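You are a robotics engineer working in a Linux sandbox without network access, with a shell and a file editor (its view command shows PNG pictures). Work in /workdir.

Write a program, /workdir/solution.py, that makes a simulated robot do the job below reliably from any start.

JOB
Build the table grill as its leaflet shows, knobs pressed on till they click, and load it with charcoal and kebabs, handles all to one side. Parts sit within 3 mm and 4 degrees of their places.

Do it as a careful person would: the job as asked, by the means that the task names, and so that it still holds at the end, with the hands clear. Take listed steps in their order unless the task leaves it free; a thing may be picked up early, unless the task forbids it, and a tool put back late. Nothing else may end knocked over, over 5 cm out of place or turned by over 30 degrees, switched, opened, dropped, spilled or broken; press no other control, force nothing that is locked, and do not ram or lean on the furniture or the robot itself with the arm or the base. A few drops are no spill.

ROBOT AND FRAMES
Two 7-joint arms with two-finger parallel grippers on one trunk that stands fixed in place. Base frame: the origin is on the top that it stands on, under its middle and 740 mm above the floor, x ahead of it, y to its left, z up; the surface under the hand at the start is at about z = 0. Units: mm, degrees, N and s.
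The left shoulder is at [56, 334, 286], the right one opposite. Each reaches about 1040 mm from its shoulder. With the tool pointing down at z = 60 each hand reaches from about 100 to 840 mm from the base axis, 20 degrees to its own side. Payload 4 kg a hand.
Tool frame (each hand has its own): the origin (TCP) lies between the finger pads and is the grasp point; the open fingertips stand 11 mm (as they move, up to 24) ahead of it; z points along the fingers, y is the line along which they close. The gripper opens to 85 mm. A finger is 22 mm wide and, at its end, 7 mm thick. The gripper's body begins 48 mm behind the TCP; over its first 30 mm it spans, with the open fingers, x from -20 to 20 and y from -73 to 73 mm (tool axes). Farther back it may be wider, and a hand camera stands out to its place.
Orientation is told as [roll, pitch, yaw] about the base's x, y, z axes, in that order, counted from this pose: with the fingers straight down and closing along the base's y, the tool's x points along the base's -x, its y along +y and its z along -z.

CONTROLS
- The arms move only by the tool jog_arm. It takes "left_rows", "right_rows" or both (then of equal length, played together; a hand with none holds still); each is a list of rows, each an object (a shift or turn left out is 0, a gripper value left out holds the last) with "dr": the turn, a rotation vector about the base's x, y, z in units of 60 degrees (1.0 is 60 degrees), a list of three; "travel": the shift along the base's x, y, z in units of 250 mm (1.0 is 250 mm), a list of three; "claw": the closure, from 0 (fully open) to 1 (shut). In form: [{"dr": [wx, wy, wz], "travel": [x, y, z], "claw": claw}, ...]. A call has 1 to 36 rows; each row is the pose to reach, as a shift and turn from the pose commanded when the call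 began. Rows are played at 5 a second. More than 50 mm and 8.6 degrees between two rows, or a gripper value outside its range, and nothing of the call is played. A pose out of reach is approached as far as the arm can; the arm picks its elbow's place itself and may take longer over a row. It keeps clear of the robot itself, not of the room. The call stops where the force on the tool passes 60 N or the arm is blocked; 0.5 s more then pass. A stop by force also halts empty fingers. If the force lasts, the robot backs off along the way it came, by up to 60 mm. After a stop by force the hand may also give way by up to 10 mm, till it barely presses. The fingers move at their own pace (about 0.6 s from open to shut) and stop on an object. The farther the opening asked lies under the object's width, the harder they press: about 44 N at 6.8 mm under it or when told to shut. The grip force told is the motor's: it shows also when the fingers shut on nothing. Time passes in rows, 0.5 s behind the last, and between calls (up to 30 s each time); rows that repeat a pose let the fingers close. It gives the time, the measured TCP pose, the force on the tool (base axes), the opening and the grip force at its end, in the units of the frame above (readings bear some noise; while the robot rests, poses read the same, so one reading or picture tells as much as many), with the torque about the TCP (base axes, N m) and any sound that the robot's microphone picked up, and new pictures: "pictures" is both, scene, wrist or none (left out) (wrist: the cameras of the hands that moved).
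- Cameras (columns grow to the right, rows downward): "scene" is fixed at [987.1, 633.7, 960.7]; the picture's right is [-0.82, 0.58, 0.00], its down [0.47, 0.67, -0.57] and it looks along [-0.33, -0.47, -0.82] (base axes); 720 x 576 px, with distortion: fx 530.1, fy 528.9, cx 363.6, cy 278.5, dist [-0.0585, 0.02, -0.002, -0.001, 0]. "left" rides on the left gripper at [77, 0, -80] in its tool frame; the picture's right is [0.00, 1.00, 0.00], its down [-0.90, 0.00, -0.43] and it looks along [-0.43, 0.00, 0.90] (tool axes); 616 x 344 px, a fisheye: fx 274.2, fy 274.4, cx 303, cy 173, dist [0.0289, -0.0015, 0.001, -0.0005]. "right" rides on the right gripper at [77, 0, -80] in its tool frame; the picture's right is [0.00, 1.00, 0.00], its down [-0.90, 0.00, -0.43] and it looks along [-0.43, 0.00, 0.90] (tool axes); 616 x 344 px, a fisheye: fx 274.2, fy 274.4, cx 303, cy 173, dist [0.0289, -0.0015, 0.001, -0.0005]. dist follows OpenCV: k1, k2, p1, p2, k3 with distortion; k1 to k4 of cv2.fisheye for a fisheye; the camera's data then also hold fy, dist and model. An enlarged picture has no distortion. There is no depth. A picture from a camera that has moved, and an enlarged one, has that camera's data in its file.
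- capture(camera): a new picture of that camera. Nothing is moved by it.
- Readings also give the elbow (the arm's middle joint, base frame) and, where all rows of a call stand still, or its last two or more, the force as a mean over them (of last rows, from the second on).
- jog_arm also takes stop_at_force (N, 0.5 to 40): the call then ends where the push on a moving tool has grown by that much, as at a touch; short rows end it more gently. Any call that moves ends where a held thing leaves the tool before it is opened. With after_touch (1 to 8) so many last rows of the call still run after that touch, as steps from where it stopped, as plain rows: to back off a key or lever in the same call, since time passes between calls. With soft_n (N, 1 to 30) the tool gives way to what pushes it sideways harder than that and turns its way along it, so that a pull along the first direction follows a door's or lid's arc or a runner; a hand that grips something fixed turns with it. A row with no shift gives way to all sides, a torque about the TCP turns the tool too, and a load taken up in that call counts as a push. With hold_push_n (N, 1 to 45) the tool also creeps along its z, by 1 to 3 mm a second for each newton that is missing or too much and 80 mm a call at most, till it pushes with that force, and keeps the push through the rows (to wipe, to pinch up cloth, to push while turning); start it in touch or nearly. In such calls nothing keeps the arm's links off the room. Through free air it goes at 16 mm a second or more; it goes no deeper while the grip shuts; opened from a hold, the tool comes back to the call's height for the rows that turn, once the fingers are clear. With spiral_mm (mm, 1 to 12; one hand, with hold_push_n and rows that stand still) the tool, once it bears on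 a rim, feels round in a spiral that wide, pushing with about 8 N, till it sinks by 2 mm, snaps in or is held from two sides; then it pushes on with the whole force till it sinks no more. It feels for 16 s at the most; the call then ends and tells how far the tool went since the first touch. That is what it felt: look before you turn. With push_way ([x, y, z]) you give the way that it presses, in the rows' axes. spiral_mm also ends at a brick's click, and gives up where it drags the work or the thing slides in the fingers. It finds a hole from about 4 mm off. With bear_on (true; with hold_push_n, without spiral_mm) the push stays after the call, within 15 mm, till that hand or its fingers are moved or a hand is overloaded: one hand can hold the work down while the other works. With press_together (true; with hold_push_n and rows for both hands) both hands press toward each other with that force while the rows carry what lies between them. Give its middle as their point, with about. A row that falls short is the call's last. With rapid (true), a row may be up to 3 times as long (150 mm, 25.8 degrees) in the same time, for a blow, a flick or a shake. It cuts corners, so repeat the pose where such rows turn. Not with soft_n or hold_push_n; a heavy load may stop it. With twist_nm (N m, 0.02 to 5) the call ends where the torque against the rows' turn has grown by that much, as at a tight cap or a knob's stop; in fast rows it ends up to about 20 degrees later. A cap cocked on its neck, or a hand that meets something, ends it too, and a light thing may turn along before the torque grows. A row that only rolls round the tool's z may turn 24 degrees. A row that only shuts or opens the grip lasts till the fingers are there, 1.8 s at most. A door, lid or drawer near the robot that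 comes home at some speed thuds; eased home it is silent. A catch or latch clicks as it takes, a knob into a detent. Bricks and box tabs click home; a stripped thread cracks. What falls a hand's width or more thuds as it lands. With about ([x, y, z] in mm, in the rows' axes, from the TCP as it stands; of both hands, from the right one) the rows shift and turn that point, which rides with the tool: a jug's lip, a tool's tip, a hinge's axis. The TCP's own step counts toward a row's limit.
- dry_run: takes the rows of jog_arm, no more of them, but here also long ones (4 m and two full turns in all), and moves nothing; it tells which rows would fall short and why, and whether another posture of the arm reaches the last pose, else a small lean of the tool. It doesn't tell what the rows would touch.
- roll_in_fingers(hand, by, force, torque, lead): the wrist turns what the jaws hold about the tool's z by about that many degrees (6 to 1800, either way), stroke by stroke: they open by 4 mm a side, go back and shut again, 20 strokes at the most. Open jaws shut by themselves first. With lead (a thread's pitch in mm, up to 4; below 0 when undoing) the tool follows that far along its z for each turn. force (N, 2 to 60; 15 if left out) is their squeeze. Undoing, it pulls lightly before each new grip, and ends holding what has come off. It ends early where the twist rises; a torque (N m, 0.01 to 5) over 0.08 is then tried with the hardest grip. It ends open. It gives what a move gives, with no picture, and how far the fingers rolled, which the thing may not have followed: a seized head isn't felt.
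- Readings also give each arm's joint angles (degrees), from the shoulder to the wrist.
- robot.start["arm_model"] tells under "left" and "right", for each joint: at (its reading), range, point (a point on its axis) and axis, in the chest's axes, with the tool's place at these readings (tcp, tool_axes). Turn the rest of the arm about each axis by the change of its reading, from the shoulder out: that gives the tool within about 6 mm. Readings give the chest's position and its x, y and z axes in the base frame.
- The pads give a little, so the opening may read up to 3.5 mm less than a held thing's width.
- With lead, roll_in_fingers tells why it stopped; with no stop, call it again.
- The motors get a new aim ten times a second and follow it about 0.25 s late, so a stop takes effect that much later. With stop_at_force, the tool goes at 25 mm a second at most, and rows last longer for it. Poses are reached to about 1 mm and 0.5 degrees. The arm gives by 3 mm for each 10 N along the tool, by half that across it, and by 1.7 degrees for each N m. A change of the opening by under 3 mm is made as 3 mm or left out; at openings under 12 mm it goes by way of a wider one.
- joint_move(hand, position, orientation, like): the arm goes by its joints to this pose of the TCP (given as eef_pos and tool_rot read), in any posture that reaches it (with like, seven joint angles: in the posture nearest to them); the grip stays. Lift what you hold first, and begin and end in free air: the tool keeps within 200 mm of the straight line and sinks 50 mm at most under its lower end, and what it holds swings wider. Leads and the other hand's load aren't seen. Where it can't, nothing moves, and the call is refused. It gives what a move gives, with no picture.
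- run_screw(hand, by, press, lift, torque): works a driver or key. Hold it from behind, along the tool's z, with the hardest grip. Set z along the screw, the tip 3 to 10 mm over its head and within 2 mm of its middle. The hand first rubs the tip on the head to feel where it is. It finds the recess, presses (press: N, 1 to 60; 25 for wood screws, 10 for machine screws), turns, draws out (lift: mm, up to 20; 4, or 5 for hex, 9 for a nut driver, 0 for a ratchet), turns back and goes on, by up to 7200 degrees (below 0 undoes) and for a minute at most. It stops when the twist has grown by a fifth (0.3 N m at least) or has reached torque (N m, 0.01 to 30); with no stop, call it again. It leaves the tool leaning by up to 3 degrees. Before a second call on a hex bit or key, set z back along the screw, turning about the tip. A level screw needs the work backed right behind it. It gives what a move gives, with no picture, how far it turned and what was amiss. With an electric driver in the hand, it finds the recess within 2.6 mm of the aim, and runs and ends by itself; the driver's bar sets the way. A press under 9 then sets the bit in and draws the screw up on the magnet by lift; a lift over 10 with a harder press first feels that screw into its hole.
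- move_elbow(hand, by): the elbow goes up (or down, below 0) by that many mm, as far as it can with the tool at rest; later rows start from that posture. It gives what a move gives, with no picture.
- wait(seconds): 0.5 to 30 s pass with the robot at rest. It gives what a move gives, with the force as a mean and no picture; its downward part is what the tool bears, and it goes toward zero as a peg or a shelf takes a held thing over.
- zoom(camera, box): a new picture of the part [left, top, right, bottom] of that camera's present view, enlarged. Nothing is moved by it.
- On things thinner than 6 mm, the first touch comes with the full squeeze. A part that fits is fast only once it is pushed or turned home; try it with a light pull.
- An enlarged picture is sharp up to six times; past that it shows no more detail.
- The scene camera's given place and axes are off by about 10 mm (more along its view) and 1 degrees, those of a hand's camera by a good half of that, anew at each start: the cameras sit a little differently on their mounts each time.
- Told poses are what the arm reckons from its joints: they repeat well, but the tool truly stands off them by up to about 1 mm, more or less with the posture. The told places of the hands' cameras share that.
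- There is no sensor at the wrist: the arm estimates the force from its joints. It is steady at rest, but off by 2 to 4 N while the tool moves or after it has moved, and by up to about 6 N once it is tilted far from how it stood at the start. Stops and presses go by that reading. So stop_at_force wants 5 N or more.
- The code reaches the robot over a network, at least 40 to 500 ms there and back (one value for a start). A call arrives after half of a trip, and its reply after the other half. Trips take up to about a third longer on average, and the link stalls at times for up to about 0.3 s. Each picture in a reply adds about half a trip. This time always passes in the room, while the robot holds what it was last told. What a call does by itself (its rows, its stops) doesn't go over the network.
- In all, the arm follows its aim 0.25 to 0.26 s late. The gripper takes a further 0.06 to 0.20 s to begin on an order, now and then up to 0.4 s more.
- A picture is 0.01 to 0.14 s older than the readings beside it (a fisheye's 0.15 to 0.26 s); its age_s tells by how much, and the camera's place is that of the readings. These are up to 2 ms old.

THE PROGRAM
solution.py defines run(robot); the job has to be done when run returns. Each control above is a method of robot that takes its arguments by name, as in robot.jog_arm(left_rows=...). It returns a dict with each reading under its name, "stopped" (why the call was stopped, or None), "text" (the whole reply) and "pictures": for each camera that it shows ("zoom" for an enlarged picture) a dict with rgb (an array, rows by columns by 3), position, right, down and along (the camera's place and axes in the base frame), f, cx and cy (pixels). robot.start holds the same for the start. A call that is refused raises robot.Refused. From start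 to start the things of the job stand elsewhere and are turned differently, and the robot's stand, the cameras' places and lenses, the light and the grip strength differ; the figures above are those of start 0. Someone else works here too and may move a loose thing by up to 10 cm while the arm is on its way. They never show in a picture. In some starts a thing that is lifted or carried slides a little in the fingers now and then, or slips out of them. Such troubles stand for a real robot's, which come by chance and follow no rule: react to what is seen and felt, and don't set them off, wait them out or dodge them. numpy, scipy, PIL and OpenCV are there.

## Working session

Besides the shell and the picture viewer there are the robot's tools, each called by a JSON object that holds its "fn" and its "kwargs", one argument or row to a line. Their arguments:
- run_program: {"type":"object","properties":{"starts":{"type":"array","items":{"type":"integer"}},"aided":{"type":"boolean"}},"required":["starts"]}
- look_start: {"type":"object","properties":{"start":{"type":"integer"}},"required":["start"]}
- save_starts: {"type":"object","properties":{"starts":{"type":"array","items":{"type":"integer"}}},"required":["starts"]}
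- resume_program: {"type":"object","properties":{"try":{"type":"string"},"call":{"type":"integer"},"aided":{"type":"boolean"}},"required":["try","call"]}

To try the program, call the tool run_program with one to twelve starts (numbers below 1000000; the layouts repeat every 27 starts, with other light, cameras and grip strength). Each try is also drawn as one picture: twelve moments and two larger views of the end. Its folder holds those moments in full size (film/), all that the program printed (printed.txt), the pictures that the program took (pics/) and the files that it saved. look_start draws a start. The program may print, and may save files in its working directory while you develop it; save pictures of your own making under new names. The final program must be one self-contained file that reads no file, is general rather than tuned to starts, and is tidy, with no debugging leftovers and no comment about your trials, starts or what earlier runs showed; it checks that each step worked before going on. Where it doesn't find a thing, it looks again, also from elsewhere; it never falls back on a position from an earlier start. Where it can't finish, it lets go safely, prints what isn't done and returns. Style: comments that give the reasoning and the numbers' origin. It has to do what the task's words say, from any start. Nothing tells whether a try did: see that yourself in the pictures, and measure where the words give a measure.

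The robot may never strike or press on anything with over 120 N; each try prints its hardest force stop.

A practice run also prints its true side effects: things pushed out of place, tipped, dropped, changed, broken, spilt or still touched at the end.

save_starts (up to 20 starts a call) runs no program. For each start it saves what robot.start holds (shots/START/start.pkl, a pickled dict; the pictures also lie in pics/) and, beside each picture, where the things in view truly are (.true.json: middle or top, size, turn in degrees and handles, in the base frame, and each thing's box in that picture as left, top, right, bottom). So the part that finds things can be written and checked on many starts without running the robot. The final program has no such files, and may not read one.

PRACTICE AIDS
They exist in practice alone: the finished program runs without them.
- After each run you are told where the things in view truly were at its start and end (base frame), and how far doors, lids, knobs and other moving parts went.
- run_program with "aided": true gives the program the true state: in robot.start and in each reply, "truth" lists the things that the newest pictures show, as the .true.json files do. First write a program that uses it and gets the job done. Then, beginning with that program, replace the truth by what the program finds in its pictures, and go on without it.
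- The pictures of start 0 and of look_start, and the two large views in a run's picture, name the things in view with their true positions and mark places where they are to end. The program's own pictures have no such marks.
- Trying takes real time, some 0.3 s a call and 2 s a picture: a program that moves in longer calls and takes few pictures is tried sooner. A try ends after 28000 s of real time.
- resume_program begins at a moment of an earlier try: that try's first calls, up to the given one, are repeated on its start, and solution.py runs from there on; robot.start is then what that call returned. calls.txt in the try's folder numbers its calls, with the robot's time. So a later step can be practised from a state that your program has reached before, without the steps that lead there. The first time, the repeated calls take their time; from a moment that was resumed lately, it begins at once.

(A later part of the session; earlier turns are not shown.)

```bash
cd /workdir && cat src/c_models.py src/d_hand.py
```

```text
# ----------------------------------------------------------------------------
# The parts, as measured in enlarged pictures. A part's frame has its origin
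# under its middle, x along its length and z up.
# ----------------------------------------------------------------------------
def four_ways(*solids):
    return [s * [sx, sy, 1] for s in solids for sx in (-1, 1) for sy in (-1, 1)]


def rim(half_length, half_width, thick, zs):
    long = box((-half_length, half_length), (half_width - thick, half_width), zs)
    short = box((half_length - thick, half_length), (-half_width, half_width), zs)
    return [long, long * [1, -1, 1], short, short * [-1, 1, 1]]


def rounded_box(xs, ys, zs, bevel):
    spans = np.array([xs, ys, zs], float)
    return np.vstack([box(*(spans + np.outer(np.arange(3) != k, [bevel, -bevel]))) for k in range(3)])


def prism(outline, axis, ends):
    """An outline in the plane across an axis, drawn out along that axis."""
    return np.vstack([np.insert(np.array(outline, float), axis, e, 1) for e in ends])


PLATE_TOP, POST_TOP, PIN_TOP = 18.0, 109.0, 120.0
PIN_X, PIN_Y = 125.0, 65.0  # the walls' middle planes cross at the pins
WALL_HEIGHT, NOTCH_DEPTH, NOTCHES = 90.0, 12.0, (-75.0, -25.0, 25.0, 75.0)


def frame_shape():
    parts = [box((119, 132), (59, 72), (PLATE_TOP, POST_TOP)),
             lathe([(3, POST_TOP), (3, PIN_TOP - 1), (2, PIN_TOP)], (PIN_X, PIN_Y), 20)]
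    for side in (-1, 1):
        # A slot is 4.3 mm wide, with a mouth of 8.5 mm, between cheeks 8 mm long.
        cheek = np.array([(6, PLATE_TOP), (2.15, PLATE_TOP), (2.15, POST_TOP - 2),
                          (4.25, POST_TOP), (6, POST_TOP)]) * [side, 1]
        parts += [prism(cheek + [PIN_Y, 0], 0, (111, 119)), prism(cheek + [PIN_X, 0], 1, (51, 59))]
    rails = [box((-80.5, 80.5), (50.4, 53.4), (PLATE_TOP, 21)),
             box((114.2, 117.2), (-30.3, 30.3), (PLATE_TOP, 21))]
    plate = box((-137, 137), (-77, 77), (16, PLATE_TOP))
    return Shape([plate, *rails, *(r * [-1, -1, 1] for r in rails), *four_ways(*parts)])


def off_corners(points, _):
    """The corners of pan and grate are round, unlike the boxes that stand for them."""
    return (np.abs(points[:, 0]) < 105) | (np.abs(points[:, 1]) < 41)


def wall_shape(length, notches):
    """A plate 3 mm thick; a notch is 16 mm wide at its top and 6 mm at its foot."""
    half, low = length / 2, WALL_HEIGHT - NOTCH_DEPTH if notches else WALL_HEIGHT
    outlines = [[(-half, 0), (half, 0), (half, low), (-half, low)]]
    if notches:
        lefts = [(-half, -half)] + [(n + 3, n + 8) for n in notches]
        rights = [(n - 3, n - 8) for n in notches] + [(half, half)]
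        outlines += [[(a, low), (b, WALL_HEIGHT), (d, WALL_HEIGHT), (c, low)]
                     for (a, b), (c, d) in zip(lefts, rights)]
    return Shape([prism(o, 1, (-1.5, 1.5)) for o in outlines], 1.5,
                 lambda p, t: (np.abs(t[:, 1]) > 0.5) | (np.round(p @ [1, 0, 1] / 1.5) % 2 == 0))


def kebab_shape():
    """The handle is at +x; the meat is centred on the origin, the skewer 12 mm up."""
    profile = [(4, -49.5), (9.8, -44), (12.2, -37.5), (12.2, 37.5), (9.8, 44), (4, 49.5)]
    shape = Shape([rounded_box((79, 126.5), (-7, 7), (6, 18), 1.2),
                   box((-87.5, 79), (-1.5, 1.5), (11.2, 12.8)),
                   lathe(profile)[:, [2, 0, 1]] + [0, 0, 12]], 3.0)
    shape.creased[:] = False  # all is rounded or thin, so only outlines show
    return shape


HEXAGON = [(16.5 * np.cos(a), 14.3 + 16.5 * np.sin(a)) for a in np.radians(range(0, 360, 60))]
SHAPES = {
    "frame": frame_shape(),
    "pan": Shape(rim(112, 48, 1.6, (0, 20)) + [box((-112, 112), (-48, 48), (0, 1.6))], keep=off_corners),
    "grate": Shape(rim(112, 48, 3, (6, 26)) + [box((-112, 112), (-48, 48), (6, 10.5))], keep=off_corners),
    "long wall": wall_shape(235, NOTCHES),
    "short wall": wall_shape(116, ()),
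    "knob": Shape([lathe([(12.5, 0), (12.5, 16.15), (10.65, 18)], sides=32)]),
    "briquette": Shape([prism(HEXAGON, 0, (-27, 27))], 2.0),
    "kebab": kebab_shape(),
    "rack": Shape([box((-85, 85), (-83, 83), (0, 10)), box((-60, 60), (-72, 72), (10, 24))], 20.0),
    "tray": Shape(rim(115, 115, 5, (0, 10)) + [box((-115, 115), (-115, 115), (0, 3))], 20.0),
    # An A3 sheet leans at 60 degrees on a wedge. Its origin is the middle of its foot.
    "leaflet": Shape([prism([(0, 0), (-148.5, 257), (-148.5, 0)], 1, (-210, 210))], 8.0,
                     lambda p, t: p @ [257, 0, 148.5] > -100),
}

# ----------------------------------------------------------------------------
# The gripper, in the tool's frame.
# ----------------------------------------------------------------------------
DOWN = np.diag([-1.0, 1.0, -1.0, 1.0])  # the tool at roll, pitch and yaw 0
FULL_GAP, PAD_THICK, PAD_HALF = 85.0, 6.6, 11.0
# The hand camera as drawn: at [77, 0, -80], leaning 25.5 degrees toward the fingers.
MOUNT = pose(77, 0, -80) @ turn(y=-25.5) @ turn(z=90)


def tips_ahead(gap):
    """How far the fingertips stand ahead of the TCP; they swing out as they close."""
    return np.interp(gap, (0, 17, 34, 47, 59, 72, 85), (24.2, 24.2, 23.5, 21.9, 19.6, 16.1, 11.4))


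def pads(gap):
    tip, r = tips_ahead(gap), 4.9
    arc = [(PAD_HALF - r + r * np.cos(a), tip - r + r * np.sin(a)) for a in np.radians(range(0, 91, 15))]
    outline = [(s * x, z) for x, z in arc + [(PAD_HALF, tip - 37.2)] for s in (-1, 1)]
    return [prism(outline, 1, (s * gap / 2, s * (gap / 2 + PAD_THICK))) for s in (-1, 1)]


@functools.lru_cache(maxsize=None)
def gripper(gap):
    """The gripper's envelope at a whole number of mm of opening, from side views of it."""
    tip, half = tips_ahead(gap), gap / 2
    knuckle_y = np.interp(gap, (0, 25, 58, 85), (61, 64, 69, 73))
    knuckle_z = np.interp(gap, (0, 25, 58, 85), (-61, -68, -76, -85))
    finger = [box((-8, 8), (half + PAD_THICK, half + 12), (tip - 38, tip - 6)),
              prism([(half + 2, tip - 37), (half + 18, tip - 37), (half + 31, tip - 46),
                     (knuckle_y, knuckle_z), (knuckle_y - 5, knuckle_z - 8), (42, -90), (8, -80)], 0, (-19.5, 19.5))]
    body = [box((-19, 19), (-42, 42), (-100, -48)), lathe([(40, -150), (40, -98)], sides=8),
            box((-55, -33), (-17, 17), (-119, -81)), box((35, 80), (-47, 47), (-165, -135))]
    return Shape(pads(gap) + finger + [f * [1, -1, 1] for f in finger] + body, 6.0)


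# The hand camera's own housing can touch things, but never stands in its view.
CAMERA_HOUSING = Shape([box((62, 98), (-15, 15), (-115, -76))], 6.0)


# ----------------------------------------------------------------------------
# An arm with its gripper.
# ----------------------------------------------------------------------------
def lean_and_yaw(T):
    """Split a tool's orientation into a turn about the vertical and a lean after it."""
    axis = np.cross(-UP, T[:3, 2])
    lean = unit(axis) * np.degrees(np.arctan2(np.linalg.norm(axis), -T[2, 2]))
    return lean, yaw_of(turn(*-lean) @ T @ DOWN)


def tool_at(point, yaw, lean=(0, 0, 0)):
    return shifted(turn(*lean) @ pose(yaw=yaw) @ DOWN, point)


def raised(T, by):
    return shifted(T, by * UP)


ROW_SHIFT, ROW_TURN = 47.0, 8.2  # a little under what one row may do
TOUCH = 9.0  # N: well over the force reading's drift, and too little to harm anything


def straight(start, end, step=ROW_SHIFT):
    """Poses along a straight line, with the shortest turn."""
    shift, spin = end[:3, 3] - start[:3, 3], rotation_vector(end @ inverse(start))
    count = int(1 + max(np.linalg.norm(shift) / step, np.linalg.norm(spin) / ROW_TURN))
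    return [from_axes(turn(*spin * k)[:3, :3] @ start[:3, :3], start[:3, 3] + shift * k)
            for k in np.linspace(0, 1, count + 1)[1:]]


class Joints:
    """The arm's seven joints. Between rows it takes the least joint motion that does the
    step, so where its elbow will go can be told in advance."""

    def __init__(self, model, chest):
        self.zero, self.points = np.radians(model["at"]), chest + model["point"]
        self.axes, self.range = unit(np.array(model["axis"])), np.array(model["range"], float)
        self.range[5, 0] = 0  # bent the other way, the wrist would have to flip over
        self.tool = from_axes(model["tool_axes"], chest + model["tcp"])

    def forward(self, angles):
        """The tool's pose, the Jacobian (in metres and radians) and the elbow."""
        T, points, axes = np.eye(4), [], []
        for point, axis, angle in zip(self.points, self.axes, angles - self.zero):
            points.append(apply(T, point))
            axes.append(T[:3, :3] @ axis)
            R = cv2.Rodrigues(axis * angle)[0]
            T = T @ from_axes(R, point - R @ point)
        T = T @ self.tool
        return T, np.c_[np.cross(axes, T[:3, 3] - points) / 1000, axes].T, points[3]

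    def step(self, angles, goal):
        for _ in range(3):
            T, jacobian, _ = self.forward(angles)
            miss = np.r_[(goal - T)[:3, 3] / 1000, np.radians(rotation_vector(goal @ inverse(T)))]
            angles = angles + jacobian.T @ np.linalg.solve(jacobian @ jacobian.T + 1e-5 * np.eye(6), miss)
        return angles

    def follow(self, angles, poses):
        """At each pose of a path, the elbow's place and the least play of a joint, in degrees."""
        for T in poses:
            angles = self.step(angles, T)
            yield self.forward(angles)[2], np.min((np.degrees(angles)[:, None] - self.range) * [1, -1])

    def swung(self, angles, by):
        """The angles with the elbow swung by that many mm to the left, and the tool at rest."""
        T, _, start = self.forward(angles)
        for _ in range(60):
            _, jacobian, elbow = self.forward(angles)
            if np.linalg.norm(elbow - start) >= abs(by):
                break
            idle = 0.05 * np.linalg.svd(jacobian)[2][-1]
            leftward = np.cross(UP, T[:3, 3] - self.points[1])
            angles = self.step(angles + idle * np.sign(by * (self.forward(angles + idle)[2] - elbow) @ leftward), T)
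        return angles


class Hand:
    UPPER_ARM, FOREARM, WRIST_TO_TCP = 420.8, 314.3, 309.5  # from the arm model's joints
    SPAN = 718.0  # shoulder to wrist; the elbow is then still 25 degrees from straight
    BEND = 108.0  # the wrist's joint ends at 117
    LINK_RADIUS = 52.0

    def __init__(self, robot, side):
        self.robot, self.side, self.camera = robot, side, Camera(robot, side)
        model, chest = robot.start["arm_model"][side], np.array(robot.start["chest position"])
        self.shoulder = chest + [*model["point"][0][:2], model["point"][1][2]]
        self.roll_sense = -np.sign(np.dot(model["axis"][6], np.array(model["tool_axes"])[:, 2]))
        self.joints, self.bias = Joints(model, chest), np.zeros(3)
        self.load, self.hold = None, np.eye(4)  # the part in the fingers, and its pose in the tool
        self.read(robot.start)
        self.refine(self.camera.lens)
        self.aim = self.pose  # the commanded pose, from which rows count

    def read(self, reply):
        def value(name):
            return np.array(reply[f"{self.side}_{name}"], float)

        axes = Rotation.from_euler("xyz", value("tool_rot"), degrees=True).as_matrix()
        self.pose = from_axes(axes, value("eef_pos") + self.bias) @ DOWN
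        self.gap, self.force, self.elbow = float(value("finger_gap")), value("force"), value("elbow")
        self.squeeze, self.angles = float(value("grasp_force")), np.radians(value("joint angles"))
        self.roll = 180 + self.roll_sense * value("joint angles")[6]
        if self.load:
            self.load.pose = self.pose @ self.hold

    def refine(self, picture):
        """The camera's told place has finer digits than the tool's, so it refines that."""
        exact = picture.told @ inverse(MOUNT)
        self.bias += exact[:3, 3] - self.pose[:3, 3]
        self.pose = exact

    # --- posture ---
    def wrist(self, T):
        return T[:3, 3] - self.WRIST_TO_TCP * T[:3, 2]

    def span(self, T):
        return np.linalg.norm(self.wrist(T) - self.shoulder)

    def bearing(self, point):
        return np.degrees(np.arctan2(*(point - self.shoulder)[1::-1]))

    def posture(self, T):
        """The elbow, the wrist's bend and its roll for a tool pose, with the elbow up.

        The roll runs from 0 to 360; the last joint's stops lie at its ends, where
        the hand's camera faces the shoulder."""
        wrist, span = self.wrist(T), self.span(T)
        line = unit(wrist - self.shoulder)
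        along = min((self.UPPER_ARM ** 2 - self.FOREARM ** 2 + span ** 2) / (2 * span), self.UPPER_ARM)
        elbow = self.shoulder + along * line + np.sqrt(self.UPPER_ARM ** 2 - along ** 2) * unit(UP - line[2] * line)
        back = unit(elbow - wrist) @ T[:3, :3]
        return elbow, np.degrees(np.arccos(np.clip(-back[2], -1, 1))), np.degrees(np.arctan2(back[1], back[0])) % 360

    def strain(self, T):
        """0 for an easy pose, 1 at the edge of the arm's range, more beyond it."""
        _, bend, roll = self.posture(T)
        return max(0.0, 1 + (self.span(T) - self.SPAN) / 50, 1 + (bend - self.BEND) / 15,
                   1 + (15 - bend) / 15, 1 + (abs(roll - 180) - 158) / 35)

    def links(self, T, elbow=None):
        """The axes of upper arm, forearm and wrist."""
        elbow = self.posture(T)[0] if elbow is None else elbow
        joints = [self.shoulder, elbow, self.wrist(T), apply(T, (0, 0, -190))]
        return list(zip(joints, joints[1:]))

    def solids(self, T=None):
        """The arm as it stands, or as it would with its tool at T."""
        T, elbow = (self.pose, self.elbow) if T is None else (T, None)
        ball = self.LINK_RADIUS * lathe([(0.5, -1), (1.1, 0), (0.5, 1)], sides=8)
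        links = Solids.of(np.r_[a + ball, b + ball] for a, b in self.links(T, elbow))
        return links + gripper(round(self.gap)).at(T)

    def sweep(self, start, end):
        """Poses from start to end, turning the way round that keeps the last joint off
        its stops, and drawn in toward the shoulder where the arm would be too short."""
        (lean_a, yaw_a), (lean_b, yaw_b) = lean_and_yaw(start), lean_and_yaw(end)
        roll_a, roll_b = self.posture(start)[2], self.posture(end)[2]
        if abs(roll_a - 180) > 160:  # this near the stops, only the joint tells which it is at
            roll_a = self.roll + wrap(roll_a - self.roll)
        about = roll_b - roll_a + self.bearing(self.wrist(end)) - self.bearing(self.wrist(start))
        yaw_b = yaw_a + about + wrap(yaw_b - yaw_a - about)
        count = int(1 + max(1.15 * apart(start, end)[0] / ROW_SHIFT,
                            np.hypot(yaw_b - yaw_a, np.linalg.norm(lean_b - lean_a)) / ROW_TURN))
        a, b = np.r_[start[:3, 3], yaw_a, lean_a], np.r_[end[:3, 3], yaw_b, lean_b]
        return [self.drawn_in(tool_at(v[:3], v[3], v[4:])) for v in np.linspace(a, b, count + 1)[1:]]

    def drawn_in(self, T):
        out = self.wrist(T) - self.shoulder
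        excess = np.linalg.norm(out[:2]) - np.sqrt(max((self.SPAN + 4) ** 2 - out[2] ** 2, 0))
        return shifted(T, -max(excess, 0) * unit(out * [1, 1, 0]))

    # --- motion ---
    def play(self, poses, gap=None, **options):
        """Go through the poses, with the fingers set to a gap. False if a call was stopped."""
        path = [self.aim]
        for T in poses:
            path += straight(path[-1], T)
        self.heard = ""
        for first in range(1, len(path), 36):
            part = path[first:first + 36]
            rows = [{"travel": ((T[:3, 3] - self.aim[:3, 3]) / 250).tolist(),
                     "dr": (rotation_vector(T @ inverse(self.aim)) / 60).tolist()} for T in part]
            if gap is not None:
                for row in rows:
                    row["claw"] = float(np.clip(1 - gap / FULL_GAP, 0, 1))
            reply = self.robot.jog_arm(**{self.side + "_rows": rows}, **options)
            self.read(reply)
            self.heard += str(reply.get("heard", ""))
            self.stopped = reply["stopped"] or ("out of reach" in reply["text"] and "out of reach")
            if self.stopped:
                self.aim = self.pose  # a stop leaves the command where the tool is
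                return False
            self.aim = part[-1]
        return True

    def travel(self, poses, gap=None):
        """Go through free air. The tool lands within about 0.5 mm of the command, so a
        part of what is left over is taken for a drift of the command's reckoning."""
        done = self.play([*poses, poses[-1]], gap)
        distance, angle = apart(self.pose, self.aim)
        share = 1.0 if distance > 2.5 or angle > 1.5 else 0.3
        self.aim = self.aim @ twist(share * difference(self.aim, self.pose))
        return done

    def set_gap(self, gap):
        self.play([self.aim] * 2, gap)

    def grips(self, width):
        """Whether the fingers press on something that wide; the pads give by up to 3.5 mm."""
        return self.squeeze > 3 and max(width - 5, 1.0) < self.gap < width + 2.5

    def feel_down(self, T):
        """Go slowly to a pose until something is met. The stop comes 0.25 s late, so the
        rows are short: the arm's give turns each mm beyond the touch into 3 N."""
        step = max(2.0, apart(self.aim, T)[0] / 33)
        return self.play([*straight(self.aim, T, step), T], stop_at_force=TOUCH)

    def elbow_fault(self, angles, poses):
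        """How badly the elbow would stray on a path: far from its highest place, for which
        clearances are planned, or out past the right shoulder, where the room's wall is. With
        a joint at its stop, the arm would throw its elbow about in ways that can't be told."""
        return max(max(np.linalg.norm(elbow - self.posture(T)[0]) - 130, 5 * (-335 - elbow[1]), 20 * (4 - play), 0)
                   for (elbow, play), T in zip(self.joints.follow(angles, poses), poses))

    def swing_elbow(self, poses):
        """Swing the elbow, with the tool at rest in free air, to where it suits a path best."""
        options = [self.joints.swung(self.angles, by) for by in (0, 40, -40, 80, -80, 120, -120, 170, -170)]
        best = min(options, key=lambda angles: self.elbow_fault(angles, poses[1:]))
        if best is not options[0]:
            self.take_posture(best)

    def unwind_shoulder(self):
        """The shoulder can hold the elbow in two ways. With its second joint tipped backward, the
        first has too little play; with the elbow high, changing over hardly moves the tool."""
        if self.angles[1] < 0 and abs(self.angles[0]) > np.pi / 2:
            self.raise_elbow()
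            self.take_posture(wrap(self.angles * [1, -1, 1, 1, 1, 1, 1] + [np.pi, 0, np.pi, 0, 0, 0, 0], 2 * np.pi))

    def raise_elbow(self):
        self.read(self.robot.move_elbow(hand=self.side, by=100.0))

    def take_posture(self, angles):
        orientation = Rotation.from_matrix((self.pose @ DOWN)[:3, :3]).as_euler("xyz", degrees=True)
        try:
            self.read(self.robot.joint_move(hand=self.side, position=(self.pose[:3, 3] - self.bias).tolist(),
                                            orientation=orientation.tolist(), like=np.degrees(angles).tolist()))
            self.aim = self.pose
        except self.robot.Refused:
            self.raise_elbow()
```

```bash
cd /workdir && cat src/e_calibrate.py src/f_search.py
```

```text
# ----------------------------------------------------------------------------
# Calibration. The cameras sit up to about 10 mm and 1 degree off their told
# places, and the walls have only 1 mm of play in their slots.
# ----------------------------------------------------------------------------
OPEN_PADS = Shape(pads(FULL_GAP), 1.5)


def seen_by(picture, shape, place, screens=Solids(), camera_error=lambda x: np.eye(4)):
    """The sight of a shape whose pose in the room is place(x)."""
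    view = inverse(picture.pose)
    return Sight(picture, shape, lambda x: inverse(camera_error(x)) @ view @ place(x),
                 (picture.robot + screens).at(view))


def pad_sight(picture, camera_error):
    view = inverse(MOUNT @ picture.camera.correction)
    return Sight(picture, OPEN_PADS, lambda x: inverse(camera_error(x)) @ view)


def align_with_pads(camera, pictures):
    """Find roughly where a hand's camera sits, by the open pads. They alone stay sharp in
    the mean of pictures from several places. Along its view it may be far off."""
    mean, found = copy.copy(pictures[0]), []
    mean.smooth = np.mean([p.smooth for p in pictures], 0)
    for along in range(-30, 31, 5):
        camera.correction, unknowns = pose(z=along), Unknowns()
        mount = unknowns.add((6, 6, 3), 0)
        fit = Fit([pad_sight(mean, mount)], unknowns.sigma)
        found.append((fit.support * fit.count, camera.correction @ mount(fit.x)))
    camera.correction = max(found, key=lambda f: f[0])[1]


def calibrate_hand(camera, of_pads, of_frame, frame):
    """Correct a hand camera's mount finely, and return the frame's pose as this hand sees it.

    The open pads tie the camera to the tool; the frame, which must come out the same
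    from all sides, fixes its angles."""
    for spread in (1.0, 0.2):
        unknowns = Unknowns()
        mount = unknowns.add(2 * spread, 0.7 * spread)
        move = unknowns.add((7 * spread, 7 * spread, 0.5), (0, 0, 3 * spread))
        sights = [pad_sight(of_pads, mount)]
        for picture in of_frame:
            # The arm's own reckoning is off by a few tenths, differently in each posture.
            slack = unknowns.add(0.3, 0.05)
            sights.append(seen_by(picture, SHAPES["frame"], lambda x, T=frame: T @ move(x),
                                  camera_error=lambda x, s=slack: mount(x) @ s(x)))
        fit = Fit(sights, unknowns.sigma, 3000)
        camera.correction, frame = camera.correction @ mount(fit.x), frame @ move(fit.x)
    return frame, fit


def calibrate_scene(camera, pictures, frame):
    """Correct the scene camera on the frame, in the whole view and then enlarged."""
    camera.correction = np.eye(4)
    for picture, spread in zip(pictures, (1.0, 0.15)):
        unknowns = Unknowns()
        # Turning about the frame, not the camera, keeps the frame still in the picture.
        error = unknowns.add(25 * spread, 0.8)
        fit = Fit([seen_by(picture, SHAPES["frame"], lambda x: frame @ error(x))], unknowns.sigma, 4000)
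        camera.correction = inverse(picture.told) @ frame @ inverse(error(fit.x)) @ inverse(frame) @ picture.pose
    return fit


# ----------------------------------------------------------------------------
# Finding things. Pictures from several sides are laid onto a level plane; what
# lies at that height falls together, and the rest smears out.
# ----------------------------------------------------------------------------
REACHED_AREA = np.array([(170.0, -480.0), (930.0, 640.0)])  # all that the arms reach ahead


def ramp(value, zero, one):
    return np.clip((value - zero) / (one - zero), 0, 1)


def tones(picture, colours):
    """How much colours look like each material. They are taken relative to the table's,
    the commonest bright colour, which cancels exposure and colour cast."""
    if not hasattr(picture, "white"):
        spots = box(*(np.arange(a, b, 20) for a, b in REACHED_AREA.T), (0,))
        seen = picture.sample(picture.project(spots[in_view(picture, spots)])[None])[0]
        picture.white = np.median(seen[seen.mean(1) >= np.percentile(seen.mean(1), 60)], 0)
    r, g, b = np.moveaxis(colours / picture.white, -1, 0)
    light = (r + g + b) / 3
    red, yellow = (r - g) / (light + 0.1), (g - b) / (light + 0.1)
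    neutral = ramp(np.abs(red), 0.14, 0.07) * ramp(yellow, 0.16, 0.08)
    return {"black": ramp(light, 0.72, 0.52) * neutral,
            "coal": ramp(light, 0.55, 0.38) * neutral,
            "steel": np.maximum(ramp(light, 0.9, 0.7), ramp(yellow, -0.02, -0.07)) * ramp(light, 0.3, 0.45) * neutral,
            "green": ramp(red, -0.06, -0.14) * ramp(yellow, 0.0, 0.06),
            "meat": ramp(red, 0.2, 0.33) * ramp(yellow, 0.45, 0.33),
            "brass": ramp(yellow, 0.22, 0.4)}


def in_view(picture, points, screens=Solids()):
    local = apply(inverse(picture.pose), points)
    # The fisheye's picture fades to black about 60 degrees off its axis.
    seen = picture.holds(picture.pixels(local), 2) & (unit(local)[:, 2] > np.cos(np.radians(58)))
    seen[seen] = ~(picture.robot + screens).hide(points[seen], picture.pose[:3, 3])
    return seen


class TopView:
    """The mean tones and edge directions of some pictures on the plane at a height."""

    STEP = 2.0

    def __init__(self, pictures, screens, area, height, tone):
        self.corner = area[0]
        xs, ys = (np.arange(a, b, self.STEP) for a, b in area.T)
        grid = np.stack(np.meshgrid(xs, ys, [height], indexing="ij"), -1)[:, :, 0]
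        coarse = grid[1::3, 1::3]
        total, self.views = np.zeros(grid.shape, np.float32), np.zeros(grid.shape[:2], np.float32)
        for picture in pictures:
            seen = in_view(picture, coarse.reshape(-1, 3), screens).reshape(coarse.shape[:2])
            if seen.any():
                seen = cv2.resize(seen.astype(np.float32), self.views.shape[::-1]) > 0.99
                colours = picture.sample(picture.project(grid))
                level = np.log(colours + 40)
                gx, gy = np.gradient(level, axis=(0, 1))
                # Edge directions are doubled, so that both sides of a line add up.
                doubled = np.mean((gx + 1j * gy) ** 2, -1)
                edge = doubled / (np.abs(doubled) + 0.04 ** 2)
                total += seen[..., None] * np.dstack([tones(picture, colours)[tone], edge.real, edge.imag])
                self.views += seen
        total /= np.maximum(self.views, 1)[..., None]
        self.tone, self.edges = total[..., 0].copy(), total[..., 1] + 1j * total[..., 2]

    def best_places(self, look, count):
        """The places, with yaw and score, where a look matches best."""
        best, yaws = np.zeros(self.views.shape, np.float32), np.zeros(self.views.shape)
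        for yaw in look.yaws:
            score = look.score(self, yaw)
            yaws[score > best], best = yaw, np.maximum(best, score)
        peaks = np.argwhere((best == cv2.dilate(best, np.ones((9, 9), np.uint8))) & (best > 0.15))
        peaks = sorted(map(tuple, peaks), key=lambda p: -best[p])[:count]
        return [(*(self.corner + self.STEP * np.array(p)), yaws[p], best[p]) for p in peaks]


class Look:
    """How a part looks from above: a rectangle of one tone at some height, with edges
    along all its sides, and with other tones in a margin round it."""

    def __init__(self, tone, height, length, width, margin=8.0):
        self.tone, self.height, self.margin = tone, height, margin
        self.half = np.array([length, width]) / 2
        # From one yaw to the next, the rectangle's ends move by 5 mm.
        self.yaws = np.linspace(0, 180, int(np.pi * length / 10), endpoint=False)

    def score(self, view, yaw):
        def mean(layer, where):
            return cv2.filter2D(layer, -1, np.float32(where / where.sum()), borderType=cv2.BORDER_CONSTANT)

        reach = int((np.linalg.norm(self.half) + self.margin) / view.STEP) + 3
        steps = np.arange(-reach, reach + 1) * view.STEP
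        z = (steps[:, None] + 1j * steps) * np.exp(-1j * np.radians(yaw))
        past_end, past_side = np.abs(z.real) - self.half[0], np.abs(z.imag) - self.half[1]
        outside = np.maximum(past_end, past_side)
        tone = mean(view.tone, outside < 0)
        if self.margin:
            tone *= 1 - mean(view.tone, (outside > 3) & (outside < 3 + self.margin))
        across = np.float32((view.edges * np.exp(-2j * np.radians(yaw))).real)
        border = np.abs(outside) < 3
        sides = [mean(-across, border & (past_side > past_end) & (s * z.imag > 0)) for s in (-1, 1)]
        if self.half[1] > 5:  # a wall is too thin to show its ends
            sides += [mean(across, border & (past_side <= past_end) & (s * z.real > 0)) for s in (-1, 1)]
        edges = np.prod(np.maximum(sides, 0.02), 0) ** (1 / len(sides))
        return np.sqrt(np.maximum(tone, 0) * edges)


LOOKS = {
    "frame": Look("black", PLATE_TOP, 274, 154),
    "pan": Look("steel", 19, 224, 96, margin=0),
    "grate": Look("black", 24, 224, 96),
    "long wall": Look("green", 94, 235, 4),
    "short wall": Look("green", 96, 116, 4),
    "kebab": Look("meat", 17, 96, 23),
    "briquette": Look("coal", 20, 54, 30),
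    "knob": Look("brass", 14, 22, 22),
}
```

```bash
cd /workdir && cat src/g_bench.py src/h_survey.py
```

```text
# ----------------------------------------------------------------------------
# What the robot knows of the table, and how it moves over it.
# ----------------------------------------------------------------------------
ROOM_WALL = Solids.of([box((-200, 1200), (-700, -425), (0, 1200))])  # along the table's right edge
PARKED = {"left": tool_at((390, 440, 350), 90), "right": tool_at((390, -270, 350), -90)}
LEVEL = np.array([1.0, 1.0, 0.0])


class Trouble(Exception):
    """Something isn't as expected, and the table has to be looked over again."""


class Part:
    def __init__(self, kind, T):
        self.kind, self.shape, self.pose = kind, SHAPES[kind], T
        self.seat, self.place = None, None  # once it sits on the frame: its seat, and that turned as it is
        self.home, self.grip = None, None  # where and how it was last taken up

    def corners(self, T=None):
        return apply(self.pose if T is None else T, bounding_box(self.shape.corners))

    def overlaps(self, other):
        """Whether the middle of one lies in the other's box."""
        return any(Solids.of([a.corners()]).distance(b.corners().mean(0)[None])[0] < 8
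                   for a, b in ((self, other), (other, self)))


class Room:
    """The obstacles for one hand."""

    def __init__(self, hand, parts, solids):
        self.hand = hand
        self.solids = sum((p.shape.bulk.at(p.pose) for p in parts), solids)
        self.corners = np.vstack([apply(p.pose, p.shape.bulk_corners) for p in parts] + [np.zeros((1, 3))])

    def clearance(self, T, gap, load=None):
        """How far the gripper, its arm and a load (points in the tool's frame) stay from things."""
        body = gripper(round(gap))
        points = apply(T, np.r_[body.points, CAMERA_HOUSING.points])
        if points[np.r_[body.points[:, 2], CAMERA_HOUSING.points[:, 2]] < -20, 2].min() < 10:
            return -1.0  # only the fingers may come down to the table
        if load is not None:
            points = np.r_[points, apply(T, load)]
        axes = np.vstack([np.linspace(a, b, 8) for a, b in self.hand.links(T)[1:]])
        return min(self.solids.distance(points, 25).min(),
                   body.distance(apply(inverse(T), self.corners), 25).min(),
                   self.solids.distance(axes, 80).min() - Hand.LINK_RADIUS)


class Bench:
    def __init__(self, robot):
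        self.hands = [Hand(robot, "left"), Hand(robot, "right")]
        self.scene = Camera(robot, "scene")
        self.scene.lens.robot = self.robot_solids()
        self.parts = []
        self.holders = {}  # the rack and the tray, which matter only as obstacles
        self.vacated = []  # spots of bare table

    def robot_solids(self):
        return self.hands[0].solids() + self.hands[1].solids()

    def all(self, kind):
        return [p for p in self.parts if p.kind == kind]

    @property
    def frame(self):
        return self.all("frame")[0]

    def on_grill(self, part):
        middle = apply(inverse(self.frame.pose), part.corners().mean(0))
        return abs(middle[0]) < PIN_X + 10 and abs(middle[1]) < PIN_Y + 10

    def opening(self, grip, part):
        """How wide to open for a part; on the grill there is little room."""
        return grip.parting if self.on_grill(part) else grip.opening

    def move_frame(self, T):
        """What sits on the frame goes with it."""
        change = T @ inverse(self.frame.pose)
        for part in self.parts:
            if part.kind == "frame" or part.seat is not None:
                part.pose = change @ part.pose

    def screens(self, *but):
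        return sum((p.shape.at(p.pose) for p in self.parts if p not in but), Solids())

    def other(self, hand):
        return self.hands[hand is self.hands[0]]

    def room(self, hand, *but, berth=55, wall=ROOM_WALL):
        """The elbows' places are known only roughly, so the other arm gets a wide berth."""
        other = self.other(hand)
        parts = [p for p in self.parts if p not in but and p is not hand.load]
        return Room(hand, parts + list(self.holders.values()), other.solids(PARKED[other.side]).grown(berth) + wall)

    def picture(self, hand=None, points=None):
        """A picture by a hand's camera or the scene's, enlarged on the points if there are any."""
        if hand:
            picture = hand.camera.take(hand.pose @ MOUNT, points)
            hand.refine(picture)
        else:
            picture = self.scene.take(self.scene.lens.told, points)
        picture.robot = self.robot_solids()
        return picture

    def route(self, hand, end, gap):
        """Straight up, across no lower than the height that clears everything, and straight down."""
        room, start = self.room(hand, berth=15, wall=Solids()), hand.aim  # no height would clear the room's wall
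        load = apply(hand.hold, hand.load.shape.points[::3]) if hand.load else None
        best = None
        for height in min(start[2, 3], end[2, 3]) + np.arange(0, 420, 20):
            over_start, over_end = (raised(T, max(height - T[2, 3], 0)) for T in (start, end))
            up, down = hand.drawn_in(over_start), hand.drawn_in(over_end)
            across = [up, *hand.sweep(up, down)]
            if best and max(hand.posture(T)[1] for T in across) > hand.BEND + 3:
                break
            clearance = min(room.clearance(T, max(gap, hand.gap), load) for T in across)
            if best is None or clearance > best[0] + 1:
                rise = [hand.drawn_in(T) for T in straight(start, over_start)]
                sink = [hand.drawn_in(T) for T in straight(over_end, end)]
                # The arm follows late and so cuts corners, unless their poses are repeated.
                best = clearance, rise, [*across, down, *sink[:-1], end]
            if clearance > 18:
                break
        return best[1:]

    def go(self, hand, end, gap=None):
        """Take a hand to a pose through free air, after parking the other one."""
        self.park(self.other(hand))
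        self.drive(hand, end, gap)

    def park(self, *hands):
        for hand in hands:
            if apart(hand.pose, PARKED[hand.side])[0] > 20:
                self.drive(hand, PARKED[hand.side], None)

    def drive(self, hand, end, gap):
        def travel(poses):
            if not hand.travel(poses, gap):
                raise Trouble(f"the {hand.side} arm was stopped: {hand.stopped}")

        rise, onward = self.route(hand, end, hand.gap if gap is None else gap)
        if hand.elbow_fault(hand.angles, rise + onward) > 25:
            travel(rise)
            hand.swing_elbow(onward)
            rise = []
        travel(rise + onward)

    def view(self, hand, target, roll, distance):
        """Point a hand at a target from a distance, leaning it as far as its reach needs."""
        outward = unit((target - hand.shoulder) * LEVEL)
        for lean in range(0, 46, 5):
            T = tool_at(target, hand.bearing(target) + roll, np.cross(outward, UP) * lean) @ pose(z=-distance)
            if hand.span(T) < hand.SPAN - 20 and hand.posture(T)[1] < hand.BEND - 5:
                break
        self.go(hand, hand.drawn_in(T), None if hand.load else FULL_GAP)


# ----------------------------------------------------------------------------
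# Looking the table over.
# ----------------------------------------------------------------------------
# The big and tall parts come first, as they hide the others.
COUNTS = {"long wall": 2, "short wall": 2, "grate": 1, "pan": 1, "kebab": 4, "briquette": 5, "knob": 4}
LIES_AT = {"long wall": 10.0, "short wall": 10.0, "kebab": 4.0}  # on the rack's board and the tray
# Each hand looks down on its half of the table from four spots, turning its camera as it goes.
VIEW_SPOTS = {"left": [(470, 400), (720, 400), (720, 150), (470, 150)],
              "right": [(470, -260), (720, -260), (720, -50), (470, -50)]}


def fit_shape(shape, T, pictures, screens, shift, angle):
    """The pose near T in which a shape fits the pictures, and that fit."""
    unknowns = Unknowns()
    move = unknowns.add(shift, angle)
    fit = Fit([seen_by(p, shape, lambda x: T @ move(x), screens) for p in pictures], unknowns.sigma)
    return T @ move(fit.x), fit


def best_pictures(pictures, part, screens, count=4):
    """The pictures that show most of a part, and largest."""
    points = apply(part.pose, part.shape.points[::max(1, len(part.shape.points) // 40)])

    def worth(picture):
        distance = np.linalg.norm(picture.pose[:3, 3] - part.pose[:3, 3])
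        return in_view(picture, points, screens).mean() ** 2 * picture.focal[0] / distance

    return sorted(pictures, key=worth)[-count:]


class Survey:
    def __init__(self, bench):
        self.bench, self.rounds, self.done = bench, 0, False

    def look_round(self):
        """Pictures of the whole table; each round takes them from other sides."""
        bench, pictures = self.bench, []
        for hand, sense in zip(bench.hands, (1, -1)):
            for k, spot in enumerate(VIEW_SPOTS[hand.side]):
                roll = 180 + sense * (-110, -40, 40, 110)[(k + self.rounds) % 4]
                aside = 30 * np.array([np.sin(2.4 * self.rounds), np.sin(1.3 * self.rounds)])
                bench.view(hand, np.array([*spot + aside, 20.0]), roll, 260)
                pictures.append(bench.picture(hand))
        self.rounds += 1
        return pictures

    def scene_picture(self):
        self.bench.park(*self.bench.hands)
        return self.bench.picture(None, box(*REACHED_AREA.T, (0, 260)))

    def find(self, kind, count, pictures, least=0.45):
        """Add up to count parts of a kind to the bench, besides those that it knows."""
        bench, look, screens = self.bench, LOOKS[kind], self.bench.screens()
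        view = TopView(pictures, screens, REACHED_AREA, look.height, look.tone)
        rated = []
        for x, y, yaw, score in view.best_places(look, 3 * count + 5):
            for way in (0, 180) if kind == "kebab" else (0,):
                part = Part(kind, pose(x, y, LIES_AT.get(kind, 0), yaw + way))
                if score > 0.25 and not any(map(part.overlaps, bench.parts)):
                    spin = 0 if kind == "knob" else np.degrees(3 / look.half[0])
                    part.pose, fit = fit_shape(part.shape, part.pose, best_pictures(pictures, part, screens),
                                               screens, (3, 3, 0), (0, 0, spin))
                    part.rating = score, fit.support
                    rated.append((np.sqrt(score) * fit.support, part))
        self.rated = rated
        for rating, part in sorted(rated, key=lambda r: -r[0]):
            if count and rating > least and not any(map(part.overlaps, bench.parts)):
                bench.parts.append(part)
                count -= 1

    def find_leaflet(self, overviews, pictures):
        """The leaflet faces away from the robot, somewhere on the table's near half. The scene
        camera proposes its place; its printed lines can mislead one camera, but not all."""
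        shape, screens, rated = SHAPES["leaflet"], self.bench.screens(), []
        for x, y in itertools.product((310, 390), range(-200, 401, 60)):
            T, _ = fit_shape(shape, pose(x, y), overviews, screens, (35, 30, 0), (0, 0, 8))
            if all(apart(T, r[2])[0] > 10 for r in rated):
                T, fit = fit_shape(shape, T, overviews + pictures, screens, (8, 8, 0), (0, 0, 1.5))
                rated.append((fit.support * fit.count, fit.support, T))
        _, support, T = max(rated, key=lambda r: r[0])
        self.rated = rated
        if support > 0.4:
            self.bench.parts.append(Part("leaflet", T))

    def calibrate(self):
        """Calibrate all cameras on the frame. Returns the wide pictures taken on the way."""
        bench, frame, wide = self.bench, self.bench.frame, []
        for hand in bench.hands[::-1]:
            close = []
            for roll in (55, 140, 220, 305)[::1 if hand.roll < 180 else -1]:
                bench.view(hand, apply(frame.pose, (0, 0, 40)), roll, 240)
                close.append(bench.picture(hand, frame.corners()))
                wide.append(bench.picture(hand))
            of_pads = bench.picture(hand, apply(hand.pose, OPEN_PADS.corners))
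            frame.pose, fit = calibrate_hand(hand.camera, of_pads, close, frame.pose)
            if min(s.hits.mean() for s in fit.sights) < 0.65:
                raise Trouble(f"the {hand.side} camera doesn't see the frame alike from all sides")
        bench.park(*bench.hands)
        fit = calibrate_scene(bench.scene, [bench.picture(), bench.picture(None, frame.corners())], frame.pose)
        if fit.support < 0.5:
            raise Trouble("the scene camera doesn't see the frame where the hands do")
        return wide

    def first_look(self):
        bench = self.bench
        bench.parts = []
        for hand in bench.hands:
            hand.unwind_shoulder()
        pictures = self.look_round()
        for hand in bench.hands:
            align_with_pads(hand.camera, [p for p in pictures if p.camera is hand.camera])
        self.find("frame", 1, pictures, least=0.3)  # the cameras' angles aren't calibrated yet
        if not bench.parts:
            raise Trouble("the frame isn't to be seen")
        pictures += self.calibrate() + [self.scene_picture()]
        self.find_leaflet([bench.scene.lens, bench.picture()], pictures)
        if not bench.all("leaflet"):
            raise Trouble("the leaflet isn't to be seen")
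        self.find_loose(pictures)
        self.done = True

    def find_loose(self, pictures):
        """Forget where the loose parts were, and find them anew."""
        bench = self.bench
        bench.parts = [p for p in bench.parts if p.kind not in COUNTS or p.seat is not None]
        for kind, count in COUNTS.items():
            if count > len(bench.all(kind)):
                self.find(kind, count - len(bench.all(kind)), pictures)
        self.find_holders()

    def find_holders(self):
        """A full rack or tray lies centred under its four parts."""
        for holder, kinds in (("rack", ("long wall", "short wall")), ("tray", ("kebab",))):
            parts = [p for p in self.bench.parts if p.kind in kinds and p.seat is None]
            if len(parts) == 4:
                x, y, _ = np.mean([p.corners() for p in parts], (0, 1))
                self.bench.holders[holder] = Part(holder, pose(x, y, 0, yaw_of(parts[0].pose)))

    def look_again(self):
        self.find_loose(self.look_round() + [self.scene_picture()])
```

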